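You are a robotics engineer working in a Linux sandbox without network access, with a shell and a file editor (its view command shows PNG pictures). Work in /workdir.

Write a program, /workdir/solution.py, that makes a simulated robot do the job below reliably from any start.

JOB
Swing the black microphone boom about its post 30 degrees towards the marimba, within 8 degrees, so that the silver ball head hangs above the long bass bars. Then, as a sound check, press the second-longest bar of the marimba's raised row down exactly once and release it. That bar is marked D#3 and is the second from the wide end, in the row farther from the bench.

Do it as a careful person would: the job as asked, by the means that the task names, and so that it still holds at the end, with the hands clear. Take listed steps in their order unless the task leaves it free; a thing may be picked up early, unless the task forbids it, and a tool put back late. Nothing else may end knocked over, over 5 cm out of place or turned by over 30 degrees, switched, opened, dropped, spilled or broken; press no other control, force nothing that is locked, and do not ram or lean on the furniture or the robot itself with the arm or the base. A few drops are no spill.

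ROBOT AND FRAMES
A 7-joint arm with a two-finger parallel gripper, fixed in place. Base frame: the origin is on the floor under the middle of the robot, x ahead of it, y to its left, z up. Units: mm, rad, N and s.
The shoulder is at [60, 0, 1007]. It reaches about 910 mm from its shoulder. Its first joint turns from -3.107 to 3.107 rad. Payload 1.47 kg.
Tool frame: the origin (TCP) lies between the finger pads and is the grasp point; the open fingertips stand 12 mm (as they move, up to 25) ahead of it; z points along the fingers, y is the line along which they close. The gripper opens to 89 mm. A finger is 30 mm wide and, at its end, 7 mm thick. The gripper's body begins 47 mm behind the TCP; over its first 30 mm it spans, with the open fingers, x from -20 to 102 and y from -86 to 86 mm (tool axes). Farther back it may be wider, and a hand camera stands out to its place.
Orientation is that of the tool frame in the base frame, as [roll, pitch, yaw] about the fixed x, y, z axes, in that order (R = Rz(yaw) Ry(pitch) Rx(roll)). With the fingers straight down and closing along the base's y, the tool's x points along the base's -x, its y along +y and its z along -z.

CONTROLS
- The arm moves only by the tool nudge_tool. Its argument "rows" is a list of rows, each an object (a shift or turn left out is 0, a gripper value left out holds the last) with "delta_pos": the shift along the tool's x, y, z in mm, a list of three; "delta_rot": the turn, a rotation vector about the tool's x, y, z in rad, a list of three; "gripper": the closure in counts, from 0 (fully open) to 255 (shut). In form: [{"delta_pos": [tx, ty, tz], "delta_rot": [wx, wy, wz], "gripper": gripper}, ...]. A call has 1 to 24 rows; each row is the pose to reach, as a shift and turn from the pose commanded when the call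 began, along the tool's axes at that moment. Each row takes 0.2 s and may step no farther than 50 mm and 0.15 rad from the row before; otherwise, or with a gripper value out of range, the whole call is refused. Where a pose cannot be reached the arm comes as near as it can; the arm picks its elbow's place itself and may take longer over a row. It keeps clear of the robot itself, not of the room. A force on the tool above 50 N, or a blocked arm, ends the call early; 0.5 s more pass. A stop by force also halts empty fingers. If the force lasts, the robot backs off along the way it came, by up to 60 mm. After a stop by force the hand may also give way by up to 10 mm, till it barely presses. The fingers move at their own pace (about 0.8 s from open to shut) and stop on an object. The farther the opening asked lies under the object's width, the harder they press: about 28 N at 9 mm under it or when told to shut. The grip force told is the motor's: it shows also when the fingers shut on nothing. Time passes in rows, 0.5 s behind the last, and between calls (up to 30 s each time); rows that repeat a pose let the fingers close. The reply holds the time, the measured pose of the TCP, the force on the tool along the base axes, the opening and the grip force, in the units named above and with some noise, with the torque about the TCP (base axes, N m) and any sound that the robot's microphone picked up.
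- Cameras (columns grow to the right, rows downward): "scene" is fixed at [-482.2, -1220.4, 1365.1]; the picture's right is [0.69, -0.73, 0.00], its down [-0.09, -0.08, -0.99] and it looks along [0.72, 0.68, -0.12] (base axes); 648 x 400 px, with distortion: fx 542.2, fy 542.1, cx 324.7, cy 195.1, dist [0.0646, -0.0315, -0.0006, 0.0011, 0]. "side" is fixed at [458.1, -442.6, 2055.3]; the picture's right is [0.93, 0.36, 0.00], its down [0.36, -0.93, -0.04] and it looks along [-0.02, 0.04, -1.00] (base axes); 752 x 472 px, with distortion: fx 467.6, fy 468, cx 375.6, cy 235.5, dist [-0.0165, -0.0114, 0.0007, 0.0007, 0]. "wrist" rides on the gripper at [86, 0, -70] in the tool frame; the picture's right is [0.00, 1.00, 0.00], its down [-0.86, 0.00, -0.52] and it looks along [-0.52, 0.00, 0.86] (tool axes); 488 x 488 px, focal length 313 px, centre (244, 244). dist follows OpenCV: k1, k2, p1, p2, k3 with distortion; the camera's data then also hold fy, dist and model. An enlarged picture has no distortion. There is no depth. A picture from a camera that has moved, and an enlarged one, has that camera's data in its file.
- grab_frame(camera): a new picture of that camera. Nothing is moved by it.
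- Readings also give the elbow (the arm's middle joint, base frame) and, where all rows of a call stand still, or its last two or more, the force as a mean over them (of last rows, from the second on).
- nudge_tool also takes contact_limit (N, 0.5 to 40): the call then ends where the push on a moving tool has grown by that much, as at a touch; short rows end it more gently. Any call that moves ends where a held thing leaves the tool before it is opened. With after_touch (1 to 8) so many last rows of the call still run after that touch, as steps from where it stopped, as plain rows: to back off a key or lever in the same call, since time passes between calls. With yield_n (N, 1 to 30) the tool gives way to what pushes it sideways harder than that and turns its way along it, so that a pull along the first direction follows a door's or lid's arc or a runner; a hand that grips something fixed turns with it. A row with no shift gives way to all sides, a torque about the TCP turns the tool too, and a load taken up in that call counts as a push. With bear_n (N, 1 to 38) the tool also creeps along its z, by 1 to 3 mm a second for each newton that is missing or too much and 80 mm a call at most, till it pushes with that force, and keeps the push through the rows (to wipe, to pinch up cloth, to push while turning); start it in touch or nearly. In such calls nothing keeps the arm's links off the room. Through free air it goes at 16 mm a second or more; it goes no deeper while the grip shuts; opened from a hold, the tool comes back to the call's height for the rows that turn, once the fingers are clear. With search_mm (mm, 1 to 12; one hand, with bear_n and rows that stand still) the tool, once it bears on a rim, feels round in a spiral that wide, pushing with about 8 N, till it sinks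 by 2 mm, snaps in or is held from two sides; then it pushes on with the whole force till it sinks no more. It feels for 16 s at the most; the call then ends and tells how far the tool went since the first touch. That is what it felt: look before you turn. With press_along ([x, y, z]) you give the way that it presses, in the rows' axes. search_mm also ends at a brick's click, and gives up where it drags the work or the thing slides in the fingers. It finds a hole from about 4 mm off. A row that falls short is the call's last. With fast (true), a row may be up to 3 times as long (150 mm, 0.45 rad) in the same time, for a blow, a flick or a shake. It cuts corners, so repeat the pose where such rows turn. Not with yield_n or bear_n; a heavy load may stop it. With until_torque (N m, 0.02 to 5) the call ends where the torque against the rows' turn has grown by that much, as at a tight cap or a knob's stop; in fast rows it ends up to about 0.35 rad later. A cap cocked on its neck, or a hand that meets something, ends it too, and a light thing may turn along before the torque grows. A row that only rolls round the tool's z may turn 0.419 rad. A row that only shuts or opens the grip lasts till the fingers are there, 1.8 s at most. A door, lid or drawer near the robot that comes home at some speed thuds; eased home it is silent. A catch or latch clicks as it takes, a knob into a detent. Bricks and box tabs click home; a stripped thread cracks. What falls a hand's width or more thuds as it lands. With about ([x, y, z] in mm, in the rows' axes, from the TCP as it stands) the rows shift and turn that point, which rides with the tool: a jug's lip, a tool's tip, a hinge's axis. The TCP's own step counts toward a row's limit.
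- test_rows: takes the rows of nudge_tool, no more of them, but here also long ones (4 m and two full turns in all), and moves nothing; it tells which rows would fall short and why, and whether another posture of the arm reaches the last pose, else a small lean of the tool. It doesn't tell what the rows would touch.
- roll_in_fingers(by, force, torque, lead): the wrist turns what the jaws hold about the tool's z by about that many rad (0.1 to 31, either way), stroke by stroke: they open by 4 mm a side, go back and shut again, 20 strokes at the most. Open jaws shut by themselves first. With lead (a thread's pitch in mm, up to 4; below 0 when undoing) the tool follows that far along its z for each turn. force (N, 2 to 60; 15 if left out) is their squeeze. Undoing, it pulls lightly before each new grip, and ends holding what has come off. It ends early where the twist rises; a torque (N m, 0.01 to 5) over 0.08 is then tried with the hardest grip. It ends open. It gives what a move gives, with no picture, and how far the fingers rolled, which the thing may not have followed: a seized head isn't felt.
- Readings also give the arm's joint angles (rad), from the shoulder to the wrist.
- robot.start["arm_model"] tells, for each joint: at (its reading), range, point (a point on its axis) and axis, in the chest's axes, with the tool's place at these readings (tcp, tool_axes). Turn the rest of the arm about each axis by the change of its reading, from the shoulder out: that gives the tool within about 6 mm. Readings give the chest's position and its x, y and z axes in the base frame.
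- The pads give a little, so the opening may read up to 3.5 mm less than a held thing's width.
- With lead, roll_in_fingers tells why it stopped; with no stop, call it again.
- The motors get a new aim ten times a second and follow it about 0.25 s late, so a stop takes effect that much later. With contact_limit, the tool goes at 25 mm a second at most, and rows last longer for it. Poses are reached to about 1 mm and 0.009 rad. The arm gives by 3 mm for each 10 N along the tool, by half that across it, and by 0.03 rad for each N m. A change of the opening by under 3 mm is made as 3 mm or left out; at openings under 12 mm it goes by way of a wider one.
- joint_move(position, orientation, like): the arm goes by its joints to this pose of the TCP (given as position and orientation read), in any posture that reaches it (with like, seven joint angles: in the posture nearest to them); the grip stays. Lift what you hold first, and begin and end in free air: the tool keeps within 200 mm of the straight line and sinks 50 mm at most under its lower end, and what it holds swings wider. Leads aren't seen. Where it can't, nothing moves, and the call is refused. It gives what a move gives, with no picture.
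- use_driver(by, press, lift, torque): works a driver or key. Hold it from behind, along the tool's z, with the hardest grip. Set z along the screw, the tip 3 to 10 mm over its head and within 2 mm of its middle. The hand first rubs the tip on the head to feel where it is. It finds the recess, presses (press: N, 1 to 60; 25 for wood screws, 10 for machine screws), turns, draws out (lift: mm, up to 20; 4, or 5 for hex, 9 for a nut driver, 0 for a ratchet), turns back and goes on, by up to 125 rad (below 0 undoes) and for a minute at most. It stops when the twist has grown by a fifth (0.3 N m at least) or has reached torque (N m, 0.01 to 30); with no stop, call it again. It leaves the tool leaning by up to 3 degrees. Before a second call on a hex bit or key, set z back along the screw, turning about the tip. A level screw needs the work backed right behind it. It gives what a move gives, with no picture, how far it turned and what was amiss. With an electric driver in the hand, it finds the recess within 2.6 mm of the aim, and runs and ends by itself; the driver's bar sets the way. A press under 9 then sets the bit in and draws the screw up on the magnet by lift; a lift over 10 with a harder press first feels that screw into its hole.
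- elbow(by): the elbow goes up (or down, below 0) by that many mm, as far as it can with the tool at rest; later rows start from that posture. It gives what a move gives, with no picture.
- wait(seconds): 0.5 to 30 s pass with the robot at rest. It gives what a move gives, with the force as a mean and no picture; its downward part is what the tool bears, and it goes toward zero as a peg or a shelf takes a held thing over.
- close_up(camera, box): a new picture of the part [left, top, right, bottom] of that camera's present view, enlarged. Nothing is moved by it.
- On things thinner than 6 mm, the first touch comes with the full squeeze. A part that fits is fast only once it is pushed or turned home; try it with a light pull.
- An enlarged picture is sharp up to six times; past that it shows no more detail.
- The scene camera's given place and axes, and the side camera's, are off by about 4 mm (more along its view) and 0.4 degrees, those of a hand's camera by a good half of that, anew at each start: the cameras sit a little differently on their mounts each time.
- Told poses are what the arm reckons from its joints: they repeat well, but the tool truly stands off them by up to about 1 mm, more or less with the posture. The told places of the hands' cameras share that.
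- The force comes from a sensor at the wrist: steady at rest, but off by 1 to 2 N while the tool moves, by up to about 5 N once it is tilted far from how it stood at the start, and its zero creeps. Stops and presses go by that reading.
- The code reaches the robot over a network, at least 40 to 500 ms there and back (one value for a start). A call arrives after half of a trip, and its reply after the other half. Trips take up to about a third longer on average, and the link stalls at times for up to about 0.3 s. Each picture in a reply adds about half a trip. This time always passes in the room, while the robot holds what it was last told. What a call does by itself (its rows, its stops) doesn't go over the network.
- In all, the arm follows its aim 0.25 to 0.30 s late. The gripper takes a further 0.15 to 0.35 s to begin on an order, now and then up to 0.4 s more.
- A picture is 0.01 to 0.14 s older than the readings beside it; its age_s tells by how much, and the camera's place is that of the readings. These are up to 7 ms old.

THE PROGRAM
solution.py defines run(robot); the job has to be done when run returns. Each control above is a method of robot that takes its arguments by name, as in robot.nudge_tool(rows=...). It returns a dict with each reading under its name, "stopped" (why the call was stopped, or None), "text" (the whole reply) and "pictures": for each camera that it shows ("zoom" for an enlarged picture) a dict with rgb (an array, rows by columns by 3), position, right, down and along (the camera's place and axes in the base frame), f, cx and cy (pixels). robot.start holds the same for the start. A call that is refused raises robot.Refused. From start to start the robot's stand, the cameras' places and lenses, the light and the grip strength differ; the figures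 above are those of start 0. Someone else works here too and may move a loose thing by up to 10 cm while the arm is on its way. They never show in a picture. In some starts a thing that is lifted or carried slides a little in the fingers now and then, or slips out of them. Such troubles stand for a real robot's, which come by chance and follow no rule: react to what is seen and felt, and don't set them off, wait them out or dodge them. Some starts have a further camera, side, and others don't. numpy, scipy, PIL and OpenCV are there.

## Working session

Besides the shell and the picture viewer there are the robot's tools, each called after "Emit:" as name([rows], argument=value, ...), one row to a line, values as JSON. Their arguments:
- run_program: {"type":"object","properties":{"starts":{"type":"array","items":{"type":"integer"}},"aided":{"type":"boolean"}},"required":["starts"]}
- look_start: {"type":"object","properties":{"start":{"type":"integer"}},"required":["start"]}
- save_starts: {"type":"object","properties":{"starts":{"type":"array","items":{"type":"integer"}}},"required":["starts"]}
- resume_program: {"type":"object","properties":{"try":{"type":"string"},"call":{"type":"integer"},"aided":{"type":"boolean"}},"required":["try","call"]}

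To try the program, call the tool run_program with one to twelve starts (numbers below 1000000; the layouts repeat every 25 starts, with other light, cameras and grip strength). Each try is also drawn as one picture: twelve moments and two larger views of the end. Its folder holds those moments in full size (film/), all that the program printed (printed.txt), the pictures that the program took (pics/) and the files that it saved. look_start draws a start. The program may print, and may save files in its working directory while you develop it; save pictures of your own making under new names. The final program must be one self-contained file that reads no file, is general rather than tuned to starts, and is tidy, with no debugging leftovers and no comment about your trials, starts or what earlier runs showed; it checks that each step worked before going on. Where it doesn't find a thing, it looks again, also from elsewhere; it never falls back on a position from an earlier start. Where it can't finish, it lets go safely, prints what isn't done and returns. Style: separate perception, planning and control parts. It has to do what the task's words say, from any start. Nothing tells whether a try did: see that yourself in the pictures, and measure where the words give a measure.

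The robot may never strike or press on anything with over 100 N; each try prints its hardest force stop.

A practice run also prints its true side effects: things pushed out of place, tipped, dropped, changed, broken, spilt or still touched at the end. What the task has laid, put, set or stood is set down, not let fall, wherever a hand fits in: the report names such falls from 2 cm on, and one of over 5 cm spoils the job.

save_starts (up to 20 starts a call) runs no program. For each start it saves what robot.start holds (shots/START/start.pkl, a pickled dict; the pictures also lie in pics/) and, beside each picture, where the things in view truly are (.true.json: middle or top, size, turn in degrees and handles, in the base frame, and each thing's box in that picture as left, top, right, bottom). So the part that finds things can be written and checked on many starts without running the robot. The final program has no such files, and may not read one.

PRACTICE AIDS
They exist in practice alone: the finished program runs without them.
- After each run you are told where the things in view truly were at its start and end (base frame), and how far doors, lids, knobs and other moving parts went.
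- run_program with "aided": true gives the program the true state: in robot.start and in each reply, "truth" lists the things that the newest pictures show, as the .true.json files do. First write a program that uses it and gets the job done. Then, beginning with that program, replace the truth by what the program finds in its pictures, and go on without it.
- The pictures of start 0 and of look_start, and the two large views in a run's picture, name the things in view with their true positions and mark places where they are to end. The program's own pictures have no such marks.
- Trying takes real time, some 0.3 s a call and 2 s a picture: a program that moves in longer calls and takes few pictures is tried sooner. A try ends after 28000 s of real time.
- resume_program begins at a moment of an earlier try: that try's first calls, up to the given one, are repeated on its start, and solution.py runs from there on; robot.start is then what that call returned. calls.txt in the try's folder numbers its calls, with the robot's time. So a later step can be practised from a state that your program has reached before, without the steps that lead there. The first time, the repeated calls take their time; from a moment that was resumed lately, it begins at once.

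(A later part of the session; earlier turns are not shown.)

View /workdir/view/sc1.png

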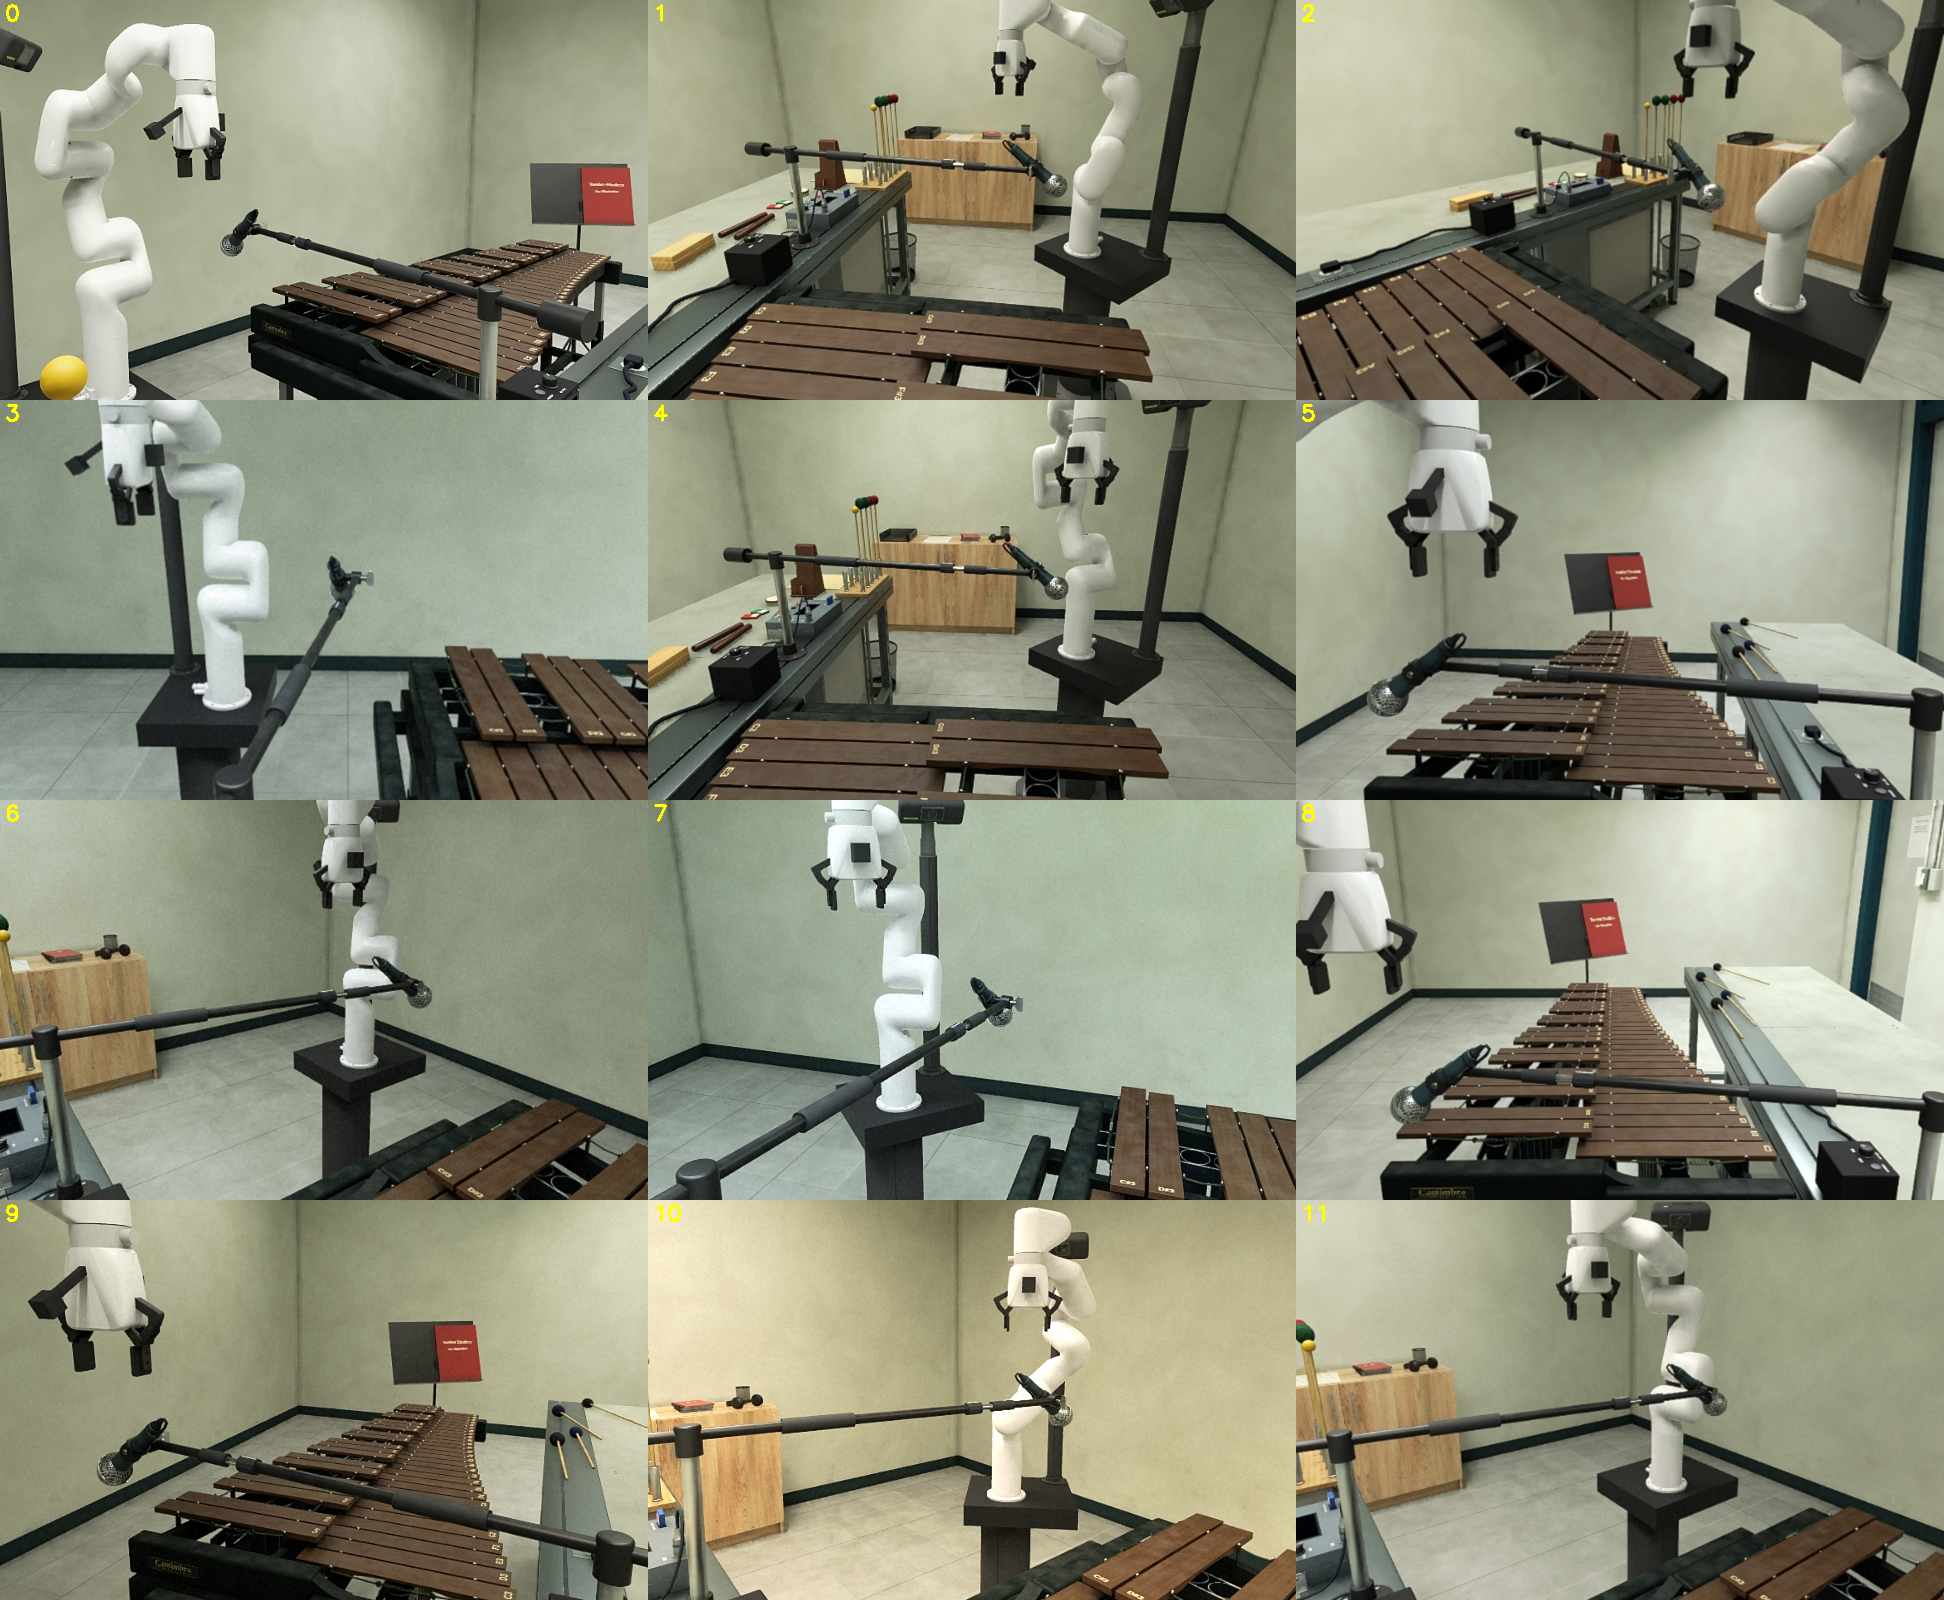

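View /workdir/view/sd1.png

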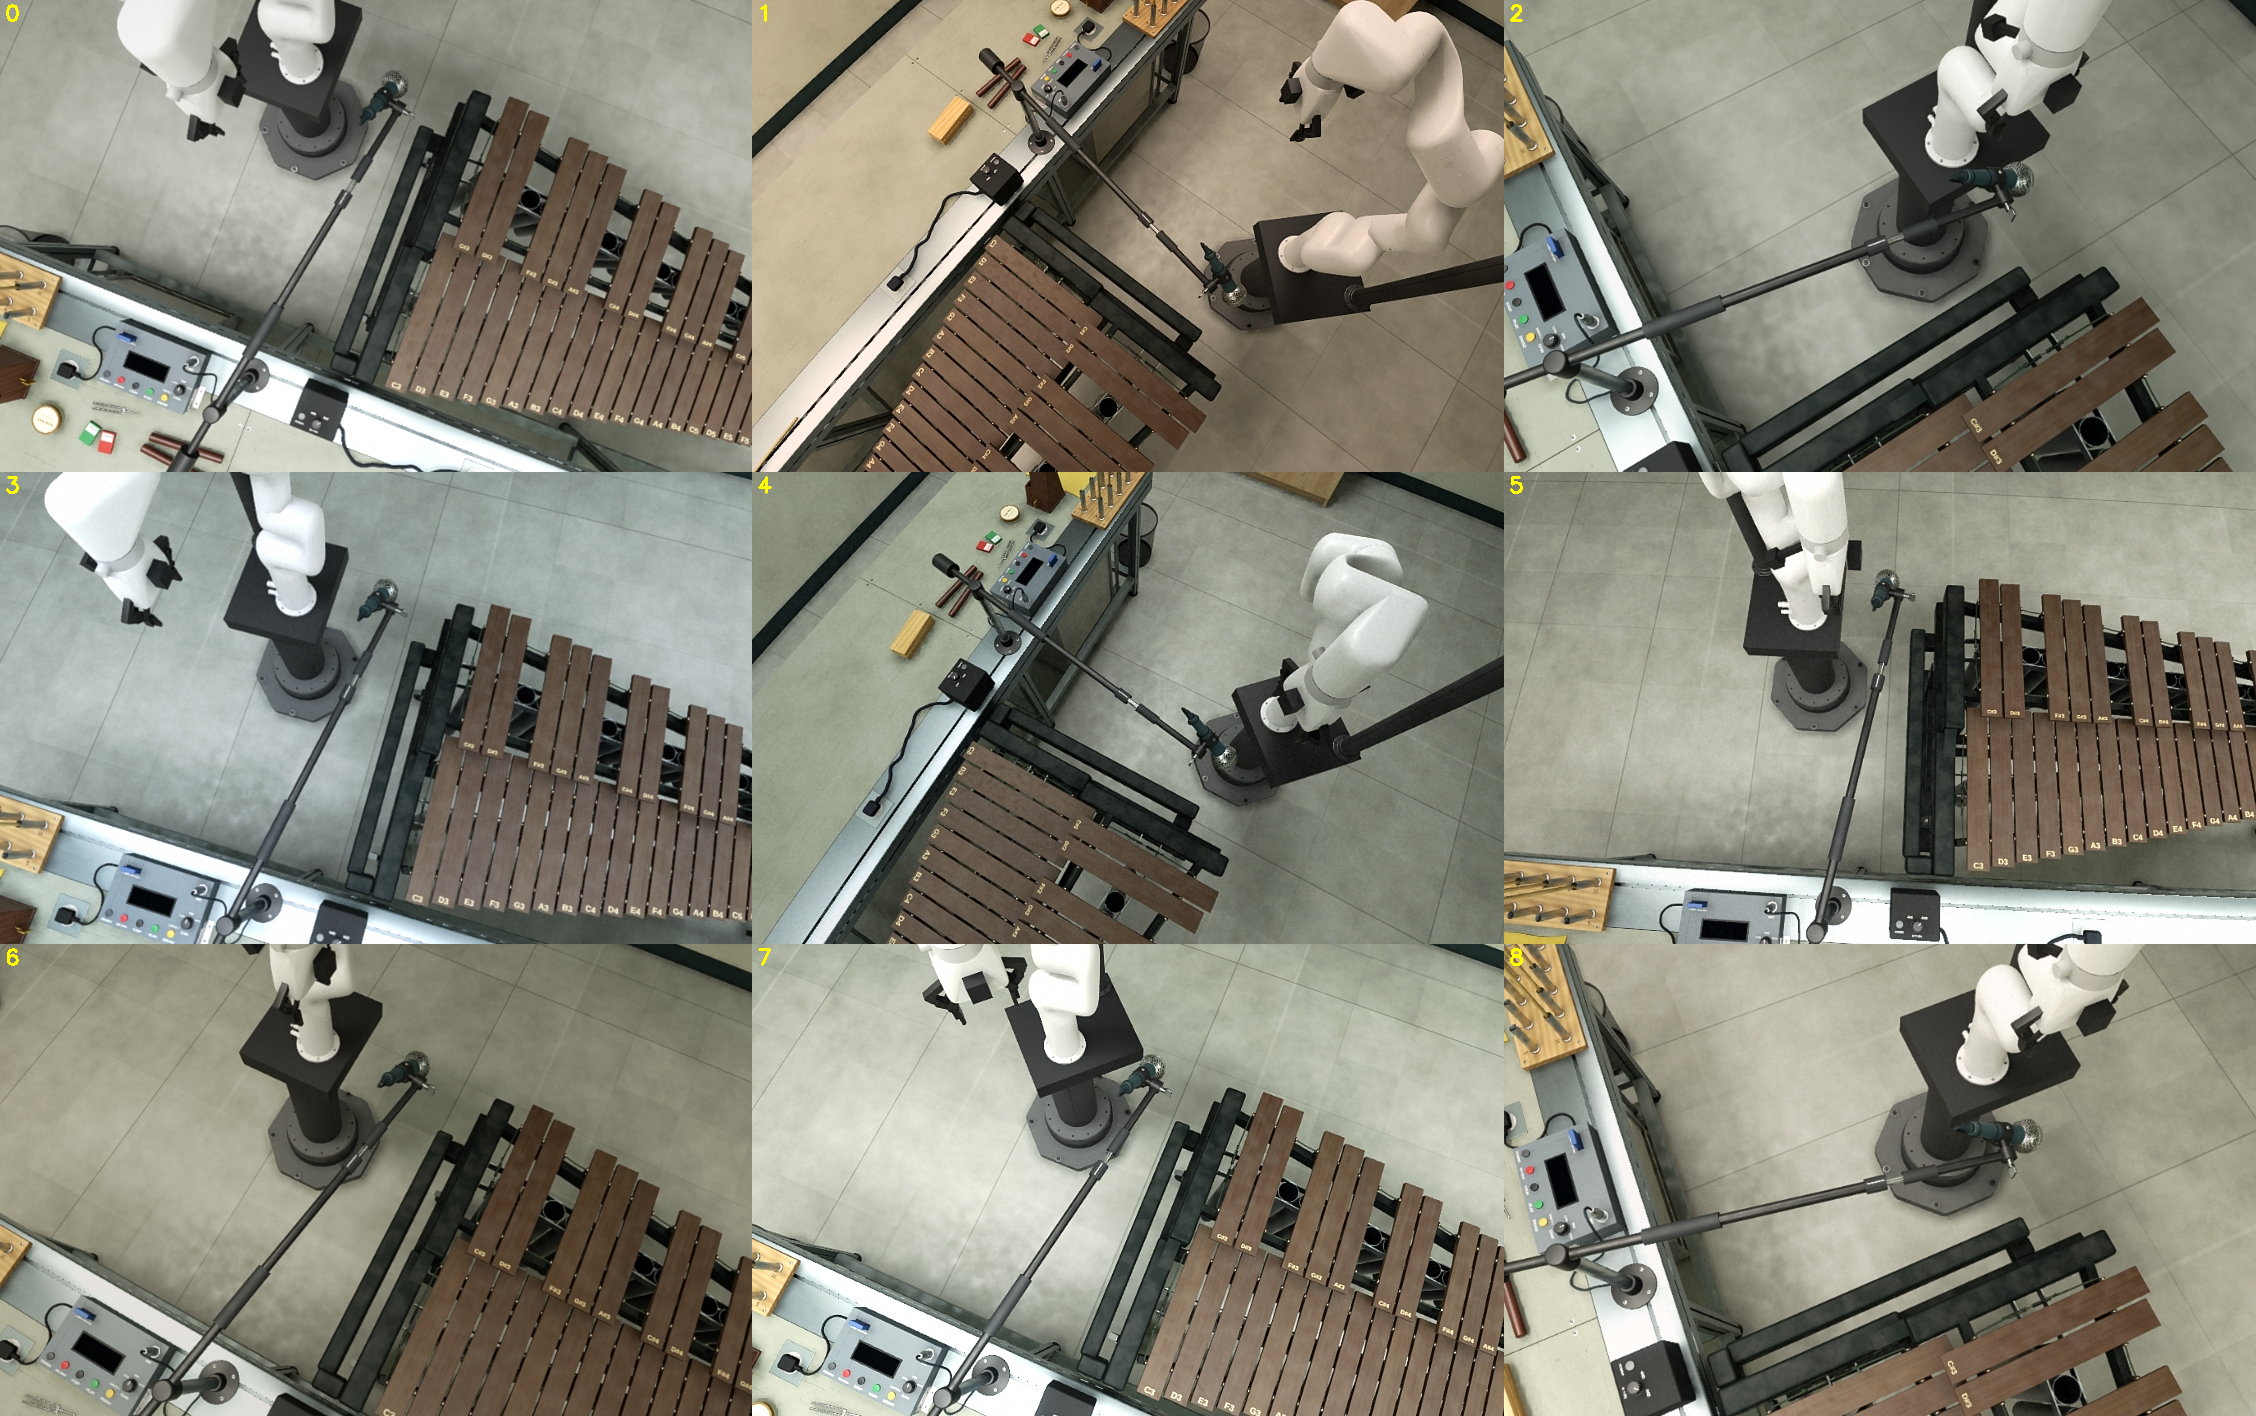

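View /workdir/view/w1.png

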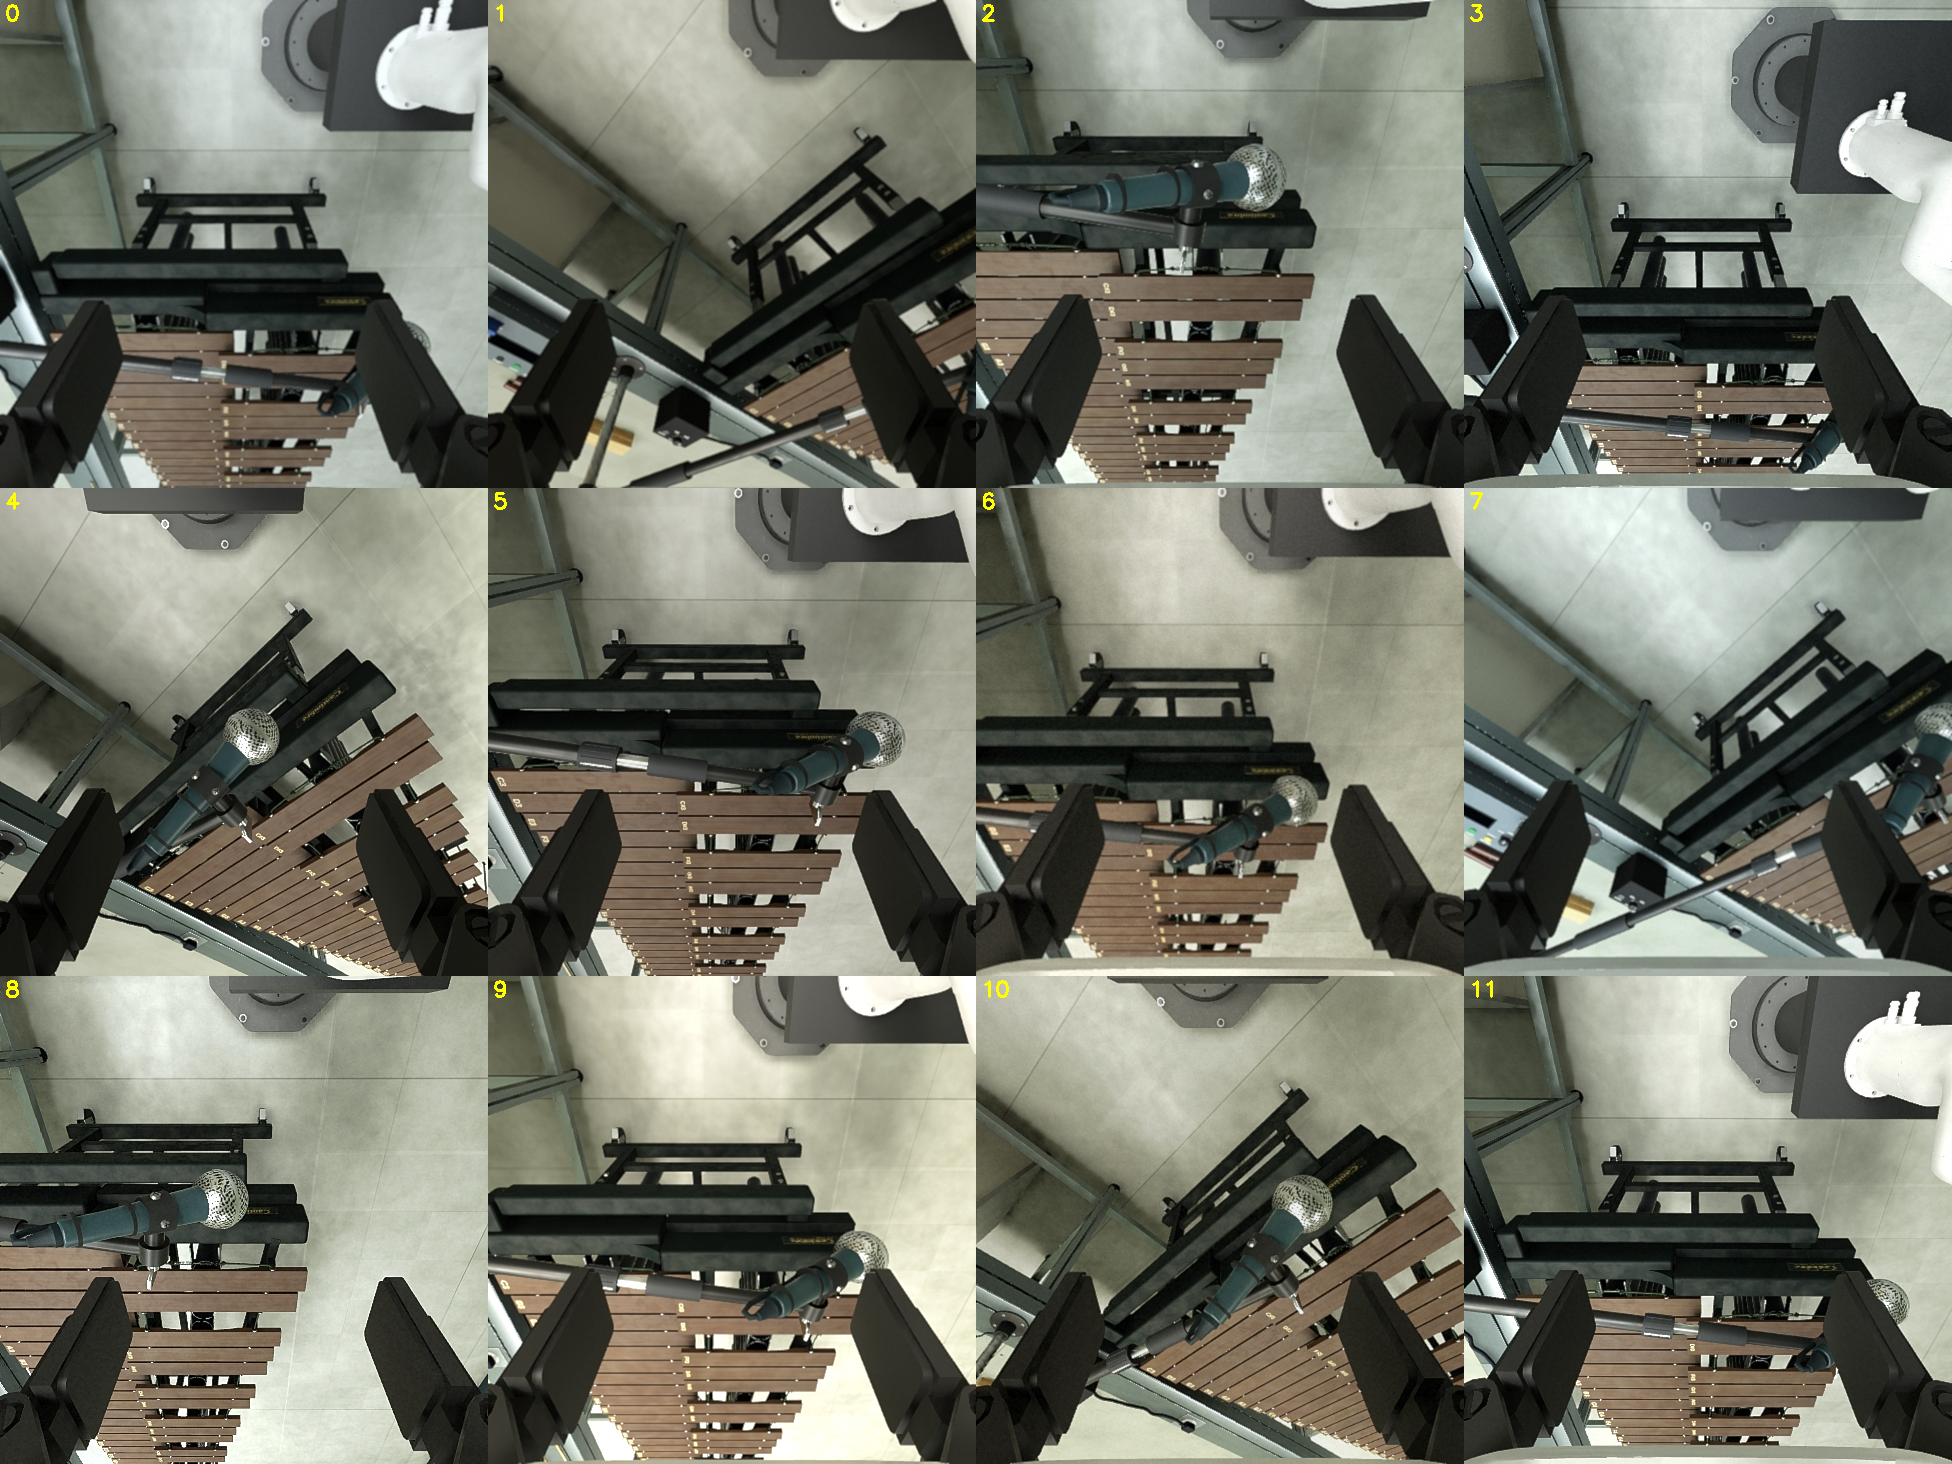

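```bash
cd /workdir; cat > kin.py <<'E'
import pickle,numpy as np
from scipy.spatial.transform import Rotation as Rot
from scipy.optimize import least_squares
st=pickle.load(open('/workdir/shots/0/start.pkl','rb')); M=st['arm_model']
AT=np.array(M['at']);P=np.array(M['point'])+[0,0,1007];A=np.array(M['axis']);A/=np.linalg.norm(A,axis=1)[:,None];RG=np.array(M['range'])
def fk(q):
    R=np.eye(3);t=np.zeros(3);pts=[]
    for i in range(7):
        pts.append(R@P[i]+t)
        Ri=Rot.from_rotvec(A[i]*(q[i]-AT[i])).as_matrix()
        t=R@(P[i]-Ri@P[i])+t;R=R@Ri
    return R@(np.array(M['tcp'])+[0,0,1007])+t,R@np.array(M['tool_axes']).T,np.array(pts)
def ik(p,Rm,q0):
    def f(q):
        a,b,_=fk(q); return np.r_[a-p,300*Rot.from_matrix(b@Rm.T).as_rotvec(),0.5*(q-q0)]
    r=least_squares(f,np.clip(q0,RG[:,0]+1e-3,RG[:,1]-1e-3),bounds=(RG[:,0],RG[:,1]))
    return r.x,np.linalg.norm(r.fun[:6])
if __name__=='__main__':
    np.set_printoptions(precision=2,suppress=True,linewidth=160)
    for s in range(25):
        print(s,pickle.load(open(f'shots/{s}/start.pkl','rb'))['joint angles'])
    for piv,th0 in [((270,-850),80),((220,-850),80),((320,-900),80),((863,-481),125)]:
      for r in (220,370):
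        for tilt in (30,45,60,75):
            out=[]
            q=np.array([-1,0.3,0,1.6,0,0.8,0.5])
            for th in (th0,th0-15,th0-33):
                d=np.array([np.cos(np.radians(th)),np.sin(np.radians(th)),0]);n=np.array([d[1],-d[0],0])
                z=n*np.sin(np.radians(tilt))-np.array([0,0,1])*np.cos(np.radians(tilt))
                Rm=np.c_[d,np.cross(z,d),z]
                q,e=ik(np.r_[piv,1116]+r*d,Rm,q); out.append(f'{e:5.1f} q4 {q[3]:.2f} q5 {q[4]:.2f} q6 {q[5]:.2f} q7 {q[6]:.2f}')
            print(piv,r,tilt,' | '.join(out))
E
python3 kin.py
```

```text
0 [-1.358, -0.312, 0.014, 1.393, 0.003, 2.061, 1.798]
1 [-0.852, -0.382, 0.0, 1.449, 0.0, 2.075, 2.29]
2 [-1.634, -0.597, 0.543, 1.449, 0.365, 2.187, 2.189]
3 [-1.611, -0.237, -0.106, 1.323, -0.031, 2.054, 1.412]
4 [1.257, -0.49, -0.405, 1.466, -0.22, 2.119, -2.363]
5 [-0.962, -0.368, -0.003, 1.438, -0.002, 2.072, 2.176]
6 [-0.918, -0.375, 0.002, 1.443, 0.0, 2.073, 2.225]
7 [-0.628, -0.309, 0.017, 1.253, 0.005, 2.196, 2.532]
8 [-1.648, -0.618, 0.552, 1.445, 0.389, 2.204, 2.197]
9 [-0.946, -0.372, 0.003, 1.44, 0.002, 2.073, 2.199]
10 [-1.524, -0.803, 0.564, 1.41, 0.579, 2.363, 2.468]
11 [-1.412, -0.302, -0.002, 1.382, -0.002, 2.059, 1.728]
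12 [-1.827, -0.218, -0.019, 1.307, -0.005, 2.053, 1.293]
13 [1.066, -0.143, -0.449, 1.08, -0.077, 2.187, -2.564]
14 [-0.684, -0.415, 0.087, 1.473, 0.037, 2.084, 2.559]
15 [-1.047, -0.358, 0.003, 1.429, 0.002, 2.07, 2.098]
16 [0.878, -0.344, -0.113, 1.332, -0.047, 2.152, -2.398]
17 [-1.473, -0.284, -0.019, 1.368, -0.007, 2.058, 1.648]
18 [-1.435, -0.293, -0.012, 1.375, -0.005, 2.059, 1.693]
19 [0.874, -0.405, -0.11, 1.461, -0.051, 2.08, -2.393]
20 [-1.733, -0.227, -0.049, 1.316, -0.014, 2.053, 1.356]
21 [0.731, -0.182, -0.035, 1.271, -0.007, 2.051, -2.447]
22 [-1.347, -0.216, -0.04, 1.192, -0.009, 2.166, 1.751]
23 [-0.51, -0.288, -0.161, 1.365, -0.049, 2.059, 2.454]
24 [-0.681, -0.346, 0.138, 1.306, 0.058, 2.178, 2.621]
(270, -850) 220 30   0.0 q4 0.89 q5 0.08 q6 1.39 q7 -2.62 |   0.0 q4 0.88 q5 0.01 q6 1.24 q7 -2.29 |   9.4 q4 0.40 q5 -0.00 q6 1.29 q7 -1.93
(270, -850) 220 45   0.0 q4 1.22 q5 0.16 q6 1.10 q7 -2.71 |   0.0 q4 1.31 q5 0.11 q6 0.83 q7 -2.41 |   0.0 q4 1.14 q5 -0.10 q6 0.69 q7 -1.93
(270, -850) 220 60  50.5 q4 0.46 q5 -1.57 q6 -1.46 q7 0.15 |  29.0 q4 0.46 q5 -1.57 q6 -1.24 q7 0.37 |  29.7 q4 0.48 q5 -1.57 q6 -0.97 q7 0.70
(270, -850) 220 75  31.4 q4 0.46 q5 -1.57 q6 -1.40 q7 0.04 |   0.5 q4 0.47 q5 -1.58 q6 -1.15 q7 0.18 |   0.0 q4 0.97 q5 -1.47 q6 -0.72 q7 0.03
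(270, -850) 370 30   0.0 q4 1.70 q5 0.49 q6 1.17 q7 -2.76 |   0.0 q4 1.55 q5 0.35 q6 0.98 q7 -2.31 |   0.0 q4 0.97 q5 0.20 q6 1.05 q7 -1.81
(270, -850) 370 45   0.0 q4 1.90 q5 -0.54 q6 0.92 q7 -2.13 |   0.0 q4 1.81 q5 -0.60 q6 0.66 q7 -1.77 |   0.0 q4 1.38 q5 -0.88 q6 0.71 q7 -1.28
(270, -850) 370 60   0.0 q4 1.32 q5 -2.72 q6 -0.96 q7 0.28 |   0.0 q4 1.31 q5 -2.75 q6 -0.66 q7 0.59 |   0.0 q4 0.67 q5 -3.05 q6 -0.68 q7 1.30
(270, -850) 370 75   0.0 q4 1.64 q5 -1.65 q6 -1.31 q7 -0.48 |   0.0 q4 1.78 q5 -1.41 q6 -0.89 q7 -0.52 |   0.0 q4 1.66 q5 -0.91 q6 -0.48 q7 -0.71
(220, -850) 220 30   0.0 q4 0.96 q5 0.13 q6 1.40 q7 -2.70 |   0.0 q4 1.01 q5 0.07 q6 1.22 q7 -2.38 |   0.0 q4 0.64 q5 -0.08 q6 1.23 q7 -1.97
(220, -850) 220 45   0.0 q4 1.24 q5 0.31 q6 1.17 q7 -2.84 |   0.0 q4 1.37 q5 0.28 q6 0.87 q7 -2.56 |   0.0 q4 1.27 q5 0.07 q6 0.66 q7 -2.08
(220, -850) 220 60  50.0 q4 0.46 q5 -1.57 q6 -1.53 q7 0.11 |  24.7 q4 0.46 q5 -1.57 q6 -1.31 q7 0.33 |  19.9 q4 0.47 q5 -1.57 q6 -1.04 q7 0.65
(220, -850) 220 75  32.6 q4 0.46 q5 -1.57 q6 -1.48 q7 0.02 |   0.0 q4 0.65 q5 -1.57 q6 -1.21 q7 0.05 |   0.0 q4 1.10 q5 -1.44 q6 -0.78 q7 -0.10
(220, -850) 370 30   0.0 q4 1.75 q5 -0.50 q6 1.21 q7 -2.18 |   0.0 q4 1.64 q5 -0.54 q6 1.05 q7 -1.83 |   0.0 q4 1.16 q5 -0.80 q6 1.14 q7 -1.43
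(220, -850) 370 45   0.0 q4 1.93 q5 -0.51 q6 0.98 q7 -2.20 |   0.0 q4 1.89 q5 -0.55 q6 0.68 q7 -1.86 |   0.0 q4 1.54 q5 -0.80 q6 0.65 q7 -1.35
(220, -850) 370 60   0.0 q4 1.44 q5 -1.93 q6 -1.37 q7 -0.22 |   0.0 q4 1.51 q5 -1.91 q6 -0.96 q7 0.00 |   0.0 q4 1.11 q5 -2.06 q6 -0.70 q7 0.61
(220, -850) 370 75   0.0 q4 1.65 q5 -1.69 q6 -1.40 q7 -0.50 |   0.0 q4 1.82 q5 -1.46 q6 -0.98 q7 -0.53 |   0.0 q4 1.77 q5 -0.96 q6 -0.55 q7 -0.73
(320, -900) 220 30  25.7 q4 0.40 q5 -0.00 q6 1.49 q7 -2.56 |  29.8 q4 0.40 q5 -0.00 q6 1.33 q7 -2.26 |  57.3 q4 0.40 q5 -0.00 q6 1.13 q7 -1.91
(320, -900) 220 45   0.0 q4 0.54 q5 0.14 q6 1.33 q7 -2.64 |   0.0 q4 0.73 q5 0.10 q6 1.02 q7 -2.36 |  15.0 q4 0.40 q5 -0.00 q6 0.94 q7 -1.95
(320, -900) 220 60  88.9 q4 0.46 q5 -1.57 q6 -1.30 q7 0.15 |  70.2 q4 0.47 q5 -1.57 q6 -1.08 q7 0.36 |  75.3 q4 0.49 q5 -1.57 q6 -0.80 q7 0.66
(320, -900) 220 75  69.3 q4 0.46 q5 -1.57 q6 -1.24 q7 0.03 |  41.5 q4 0.48 q5 -1.57 q6 -0.98 q7 0.14 |  34.9 q4 0.53 q5 -1.57 q6 -0.62 q7 0.31
(320, -900) 370 30   0.0 q4 1.42 q5 0.34 q6 1.16 q7 -2.62 |   0.0 q4 1.17 q5 0.15 q6 1.06 q7 -2.16 |  28.9 q4 0.40 q5 -0.00 q6 1.19 q7 -1.72
(320, -900) 370 45   0.0 q4 1.65 q5 -0.50 q6 0.91 q7 -2.18 |   0.0 q4 1.50 q5 -0.62 q6 0.73 q7 -1.80 |   0.0 q4 0.85 q5 -0.87 q6 0.86 q7 -1.43
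(320, -900) 370 60   0.0 q4 0.90 q5 -1.75 q6 -1.39 q7 0.06 |   0.0 q4 0.79 q5 -1.78 q6 -1.07 q7 0.39 |  41.4 q4 0.49 q5 -1.57 q6 -0.84 q7 0.94
(320, -900) 370 75   0.0 q4 1.27 q5 -1.61 q6 -1.29 q7 -0.30 |   0.0 q4 1.38 q5 -1.46 q6 -0.87 q7 -0.31 |   0.0 q4 0.88 q5 -1.62 q6 -0.47 q7 0.29
(863, -481) 220 30  74.0 q4 1.04 q5 1.57 q6 1.68 q7 3.05 | 127.6 q4 1.29 q5 1.57 q6 1.36 q7 3.05 | 191.7 q4 1.41 q5 1.57 q6 0.70 q7 3.05
(863, -481) 220 45  46.6 q4 1.07 q5 1.57 q6 1.57 q7 3.05 |  84.9 q4 1.32 q5 1.57 q6 1.16 q7 3.05 | 130.9 q4 1.35 q5 1.57 q6 0.50 q7 3.05
(863, -481) 220 60  15.9 q4 1.06 q5 1.57 q6 1.48 q7 3.05 |  37.1 q4 1.29 q5 1.57 q6 1.03 q7 3.05 |  68.5 q4 1.25 q5 1.57 q6 0.40 q7 3.05
(863, -481) 220 75   0.0 q4 1.13 q5 1.09 q6 1.11 q7 3.01 |   0.0 q4 1.28 q5 1.22 q6 0.69 q7 3.01 |   6.7 q4 1.10 q5 1.57 q6 0.36 q7 3.05
(863, -481) 370 30  33.5 q4 1.48 q5 1.57 q6 1.88 q7 3.05 | 120.8 q4 1.65 q5 1.57 q6 1.39 q7 3.05 | 193.3 q4 1.59 q5 1.57 q6 0.22 q7 3.05
(863, -481) 370 45   8.4 q4 1.60 q5 1.57 q6 1.70 q7 3.05 |  74.7 q4 1.73 q5 1.57 q6 1.06 q7 3.05 | 125.7 q4 1.50 q5 1.57 q6 0.12 q7 3.05
(863, -481) 370 60   0.0 q4 1.77 q5 1.11 q6 1.04 q7 3.03 |  20.4 q4 1.74 q5 1.57 q6 0.85 q7 3.05 |  58.1 q4 1.40 q5 1.57 q6 0.08 q7 3.05
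(863, -481) 370 75   0.0 q4 1.86 q5 1.44 q6 1.11 q7 2.76 |   0.0 q4 1.78 q5 1.65 q6 0.58 q7 2.75 |   0.0 q4 1.25 q5 1.69 q6 -0.01 q7 2.81
```

```bash
cd /workdir; cat > solution.py <<'E'
import numpy as np
from scipy.spatial.transform import Rotation as Rot
np.set_printoptions(precision=2,suppress=True,linewidth=200)
UP=np.array([0,0,1.])
NEUTRAL=np.diag([1.,-1,-1])
def rz(a): return Rot.from_rotvec([0,0,a]).as_matrix()
class Arm:
    def __init__(s,robot):
        s.robot=robot; s.take(robot.start)
        s.base=np.array([60.,0,0])
    def take(s,r):
        s.r=r; s.p=np.array(r['position'],float); s.R=Rot.from_euler('xyz',r['orientation']).as_matrix(); s.q=np.array(r['joint angles'])
        return r
    def rows(s,poses,g=None):
        out=[]
        for p,R in poses:
            row={'delta_pos':(s.R.T@(p-s.p)).tolist(),'delta_rot':Rot.from_matrix(s.R.T@R).as_rotvec().tolist()}
            if g is not None: row['gripper']=g
            out.append(row)
        return out
    def follow(s,poses,g=None,**kw):
        for i in range(0,len(poses),20):
            r=s.take(s.robot.nudge_tool(rows=s.rows(poses[i:i+20],g),**kw))
            print('t',r['t'],'p',s.p,'err',s.p-poses[i:i+20][-1][0],'F',r['contact_force'],'T',r['torque'],'w',r['width'],r['gripper_force'],'q',s.q,'el',r['elbow'],r['stopped'],list(r['pictures']))
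            if r['stopped']: print(r['text']); break
        return r
    def polar(s,p,R):
        d=p-s.base; az=np.arctan2(d[1],d[0]); L=rz(-az)@R
        ax=np.cross(-UP,L[:,2]); sw=ax/max(np.linalg.norm(ax),1e-9)*np.arctan2(np.linalg.norm(ax),-L[2,2])
        T=NEUTRAL.T@Rot.from_rotvec(-sw).as_matrix()@L
        return np.array([az,np.hypot(d[0],d[1]),p[2],sw[0],sw[1],np.arctan2(T[1,0],T[0,0])])
    def unpolar(s,c):
        return s.base+[c[1]*np.cos(c[0]),c[1]*np.sin(c[0]),c[2]], rz(c[0])@Rot.from_rotvec([c[3],c[4],0]).as_matrix()@NEUTRAL@rz(c[5])
    def travel(s,p,R,g=None):
        a=s.polar(s.p,s.R); b=s.polar(p,R)
        a[5]+=2*np.pi*np.round((s.q[6]-a[5])/2/np.pi)
        print('polar',a,b)
        for n in range(1,200):
            poses=[s.unpolar(a+(b-a)*k/n) for k in range(n+1)]
            if all(np.linalg.norm(u[0]-v[0])<40 and Rot.from_matrix(u[1].T@v[1]).magnitude()<0.12 for u,v in zip(poses,poses[1:])): break
        return s.follow(poses[1:],g)
    def line(s,p,R=None,step=30,g=None,**kw):
        R=s.R if R is None else R
        w=Rot.from_matrix(s.R.T@R).as_rotvec()
        n=int(max(1,np.ceil(np.linalg.norm(p-s.p)/step),np.ceil(np.linalg.norm(w)/0.1)))
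        return s.follow([(s.p+(p-s.p)*k/n,s.R@Rot.from_rotvec(w*k/n).as_matrix()) for k in range(1,n+1)],g,**kw)
def run(robot):
    T={t['name']:t for t in robot.start['truth']}
    arm=Arm(robot)
    arm.line(arm.p+[0,0,50])
    for k,az in enumerate([-75,-45,-15,15,45]):
        arm.travel(*arm.unpolar(np.array([np.radians(az),440,1440,0,-np.radians(46),0])))
        if k==0: print(arm.r['text'])
        if 'wrist' not in arm.r['pictures']: r=robot.grab_frame(camera='wrist')
        else: r=arm.r
        T.update({t['name']:t for t in r['truth']})
    piv=np.array(T['microphone boom']['pivot']); d=np.array(T['boom clutch']['centre'])-piv; th0=np.arctan2(d[1],d[0])
    def grasp(th,back=0,r=370,tilt=np.radians(48)):
        d=np.array([np.cos(th),np.sin(th),0]);n=np.array([d[1],-d[0],0]);z=n*np.sin(tilt)-UP*np.cos(tilt)
        return piv+r*d-back*z,np.c_[-d,np.cross(z,-d),z]
    p,R=grasp(th0,120)
    arm.travel(p+[0,0,120],R); robot.grab_frame(camera='wrist')
    arm.line(p,R); robot.grab_frame(camera='wrist')
    arm.line(*grasp(th0),step=8,contact_limit=8); robot.grab_frame(camera='wrist')
    arm.follow([(arm.p,arm.R)],g=255); robot.grab_frame(camera='scene')
    print(robot.wait(seconds=0.5)['text'])
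    for k in range(3):
        arm.follow([grasp(th0-np.radians(a)) for a in np.arange(1,11)+10*k])
    robot.grab_frame(camera='scene');robot.grab_frame(camera='wrist')
    arm.follow([(arm.p,arm.R)],g=0)
    arm.line(*grasp(th0-np.radians(30),120))
    arm.line(arm.p+[0,0,120]); robot.grab_frame(camera='wrist')
    bar=np.array(T['bass d sharp bar']['centre']); v=np.array([np.cos(th0+np.radians(10)),np.sin(th0+np.radians(10)),0])
    R=np.c_[v,np.cross(-UP,v),-UP]; p=bar+100*v
    arm.travel(np.r_[p[:2],1250],R); robot.grab_frame(camera='wrist')
    arm.line(np.r_[p[:2],1050],R); robot.grab_frame(camera='wrist')
    arm.line(np.r_[p[:2],920],R,g=255); robot.grab_frame(camera='wrist'); robot.grab_frame(camera='scene')
    z=905
    for k in range(24):
        r=arm.line(np.r_[p[:2],z],R); z-=1
        r=robot.wait(seconds=0.5); print(r['text'].replace('\n',' | ')[:400], [t['now'] for t in r.get('truth',[]) if 'bar' in t['name']])
        if r['contact_force'][2]>20: break
    robot.grab_frame(camera='wrist'); robot.grab_frame(camera='scene')
    arm.line(np.r_[p[:2],1000],R); print(arm.r['text'])
    arm.line(np.r_[p[:2],1250],R)
E
```

```text
(no output)
```

Emit:
run_program(starts=[0], aided=true)

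```text
start 0: the program crashed; ended at 48 s after 32 calls; force stops 0; side effects: none; picture: runs/003_start0/film.png
truly, at the start (base frame, mm): microphone boom middle [282.0, -778.0, 1115.0], turned to 25.0 degrees (shut 0.0, open 100.0); bass d sharp bar middle [725.0, -146.0, 862.0], slid to -0.0 (shut 0.0, open 5.0); boom clutch middle [357.0, -358.0, 1116.0], turned to 0.0 degrees (shut 0.0, open 90.0); boom extension middle [370.0, -281.0, 1116.0], slid to -0.0 (shut 0.0, open 200.0); ball-head microphone middle [361.0, -110.0, 1095.0], turned to 40.0 degrees (shut 0.0, open 70.0); microphone wing nut middle [417.0, -145.0, 1116.0], turned to -0.0 degrees (shut 0.0, open 90.0)
truly, at the end (base frame, mm): microphone boom middle [317.0, -794.0, 1115.0], turned to 55.1 degrees (shut 0.0, open 100.0); bass d sharp bar middle [725.0, -146.0, 862.0], slid to -0.0 (shut 0.0, open 5.0); boom extension middle [642.0, -409.0, 1116.0], slid to 0.0 (shut 0.0, open 200.0); boom clutch middle [592.0, -468.0, 1116.0], turned to 0.0 degrees (shut 0.0, open 90.0); microphone wing nut middle [751.0, -314.0, 1116.0], turned to -0.0 degrees (shut 0.0, open 90.0); ball-head microphone middle [720.0, -256.0, 1095.0], turned to 40.0 degrees (shut 0.0, open 70.0)
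truly, parts that move: microphone boom turns from 0 (shut) to 100 (open) degrees: 25 at the start, 25 to 55.1 on the way, 55.1 at the end; bass d sharp bar slides from 0 (shut) to 5 (open) mm: -0 at the start, -0 to -0 on the way, -0 at the end; boom clutch turns from 0 (shut) to 90 (open) degrees: 0 at the start, 0 to 0 on the way, 0 at the end; boom extension slides from 0 (shut) to 200 (open) mm: -0 at the start, -0 to -0 on the way, 0 at the end; ball-head microphone turns from 0 (shut) to 70 (open) degrees: 40 at the start, 40 to 40 on the way, 40 at the end; microphone wing nut turns from 0 (shut) to 90 (open) degrees: -0 at the start, -0 to -0 on the way, -0 at the end; bass c bar slides from 0 (shut) to 5 (open) mm: 0 at the start, 0 to 0 on the way, 0 at the end; tuner power key slides from 0 (shut) to 2 (open) mm: -0 at the start, -0 to -0 on the way, -0 at the end
.038, 0.077]
elbow: [68.0, -40.9, 1302.0]
chest position: [-0.0, -0.0, 1006.9]
chest axes: [[1.0, 0.0, 0.0], [0.0, 1.0, 0.0], [0.0, 0.0, 1.0]]
t 32.6 p [ 396.9 -503.1 1115.4] err [ 0.18 -0.72 -0.6 ] F [-0.1, -0.3, 0.1] T [-0.25, 0.13, -0.24] w 17.2 27.9 q [-0.85  0.02 -0.28  1.88  0.84  0.77  0.31] el [85.1, -50.8, 1298.9] None []
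t 35.2 p [ 455.1 -530.2 1115.4] err [-0.06 -0.54 -0.6 ] F [-1.0, -1.6, -2.5] T [-0.2, 0.24, 0.08] w 17.6 27.9 q [-0.77  0.14 -0.24  1.77  0.75  0.57  0.6 ] el [118.0, -73.0, 1290.1] None []
t 37.8 p [ 507.4 -566.9 1115.7] err [-0.57 -0.22 -0.3 ] F [-1.9, -0.8, -4.4] T [-0.34, 0.27, -0.16] w 17.6 27.8 q [-0.67  0.34 -0.3   1.56  0.56  0.49  0.97] el [164.0, -102.0, 1267.1] None []
t 41.2 p [ 508.  -567.7 1114.5] err [ 0.6 -0.8 -1.2] F [-0.2, 0.2, 0.1] T [-0.01, 0.0, 0.0] w 88.9 0.0 q [-0.67  0.34 -0.3   1.55  0.57  0.5   0.96] el [164.1, -103.0, 1266.0] None []
t 43.0 p [ 438.4 -506.7 1198.6] err [-1.28  2.62  2.3 ] F [0.2, 0.2, 0.3] T [0.0, 0.04, -0.03] w 88.9 0.1 q [-0.61 -0.01 -0.36  1.76  0.36  0.59  1.08] el [87.9, -42.2, 1300.1] None []
t 44.4 p [ 439.  -507.8 1317.8] err [ 0.6 -1.1 -0.8] F [-0.2, 0.1, 0.2] T [0.0, -0.01, 0.01] w 88.9 0.0 q [-0.64  0.1  -0.39  1.3   0.33  0.95  1.18] el [109.9, -61.9, 1294.0] None []
polar [  -0.93  633.64 1317.8     0.19   -0.82    1.34] [  -0.07  666.64 1250.      0.     -0.     -1.64]
t 47.7 p [ 585.9 -372.9 1293.1] err [ -74.07 -113.51   16.39] F [0.1, 0.0, -0.1] T [-0.01, 0.01, 0.0] w 88.9 0.1 q [-0.64  0.65 -0.16  0.32  0.28  1.66  0.22] el [230.1, -136.9, 1209.0] None []
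Traceback (most recent call last):
  File "solution.py", line 75, in run
    arm.travel(np.r_[p[:2],1250],R); robot.grab_frame(camera='wrist')
    ~~~~~~~~~~^^^^^^^^^^^^^^^^^^^^^
  File "solution.py", line 41, in travel
    return s.follow(poses[1:],g)
           ~~~~~~~~^^^^^^^^^^^^^
  File "solution.py", line 23, in follow
    r=s.take(s.robot.nudge_tool(rows=s.rows(poses[i:i+20],g),**kw))
             ~~~~~~~~~~~~~~~~~~^^^^^^^^^^^^^^^^^^^^^^^^^^^^^^^^^^^
Refused: row 1 steps farther than a row can; nothing moved
```

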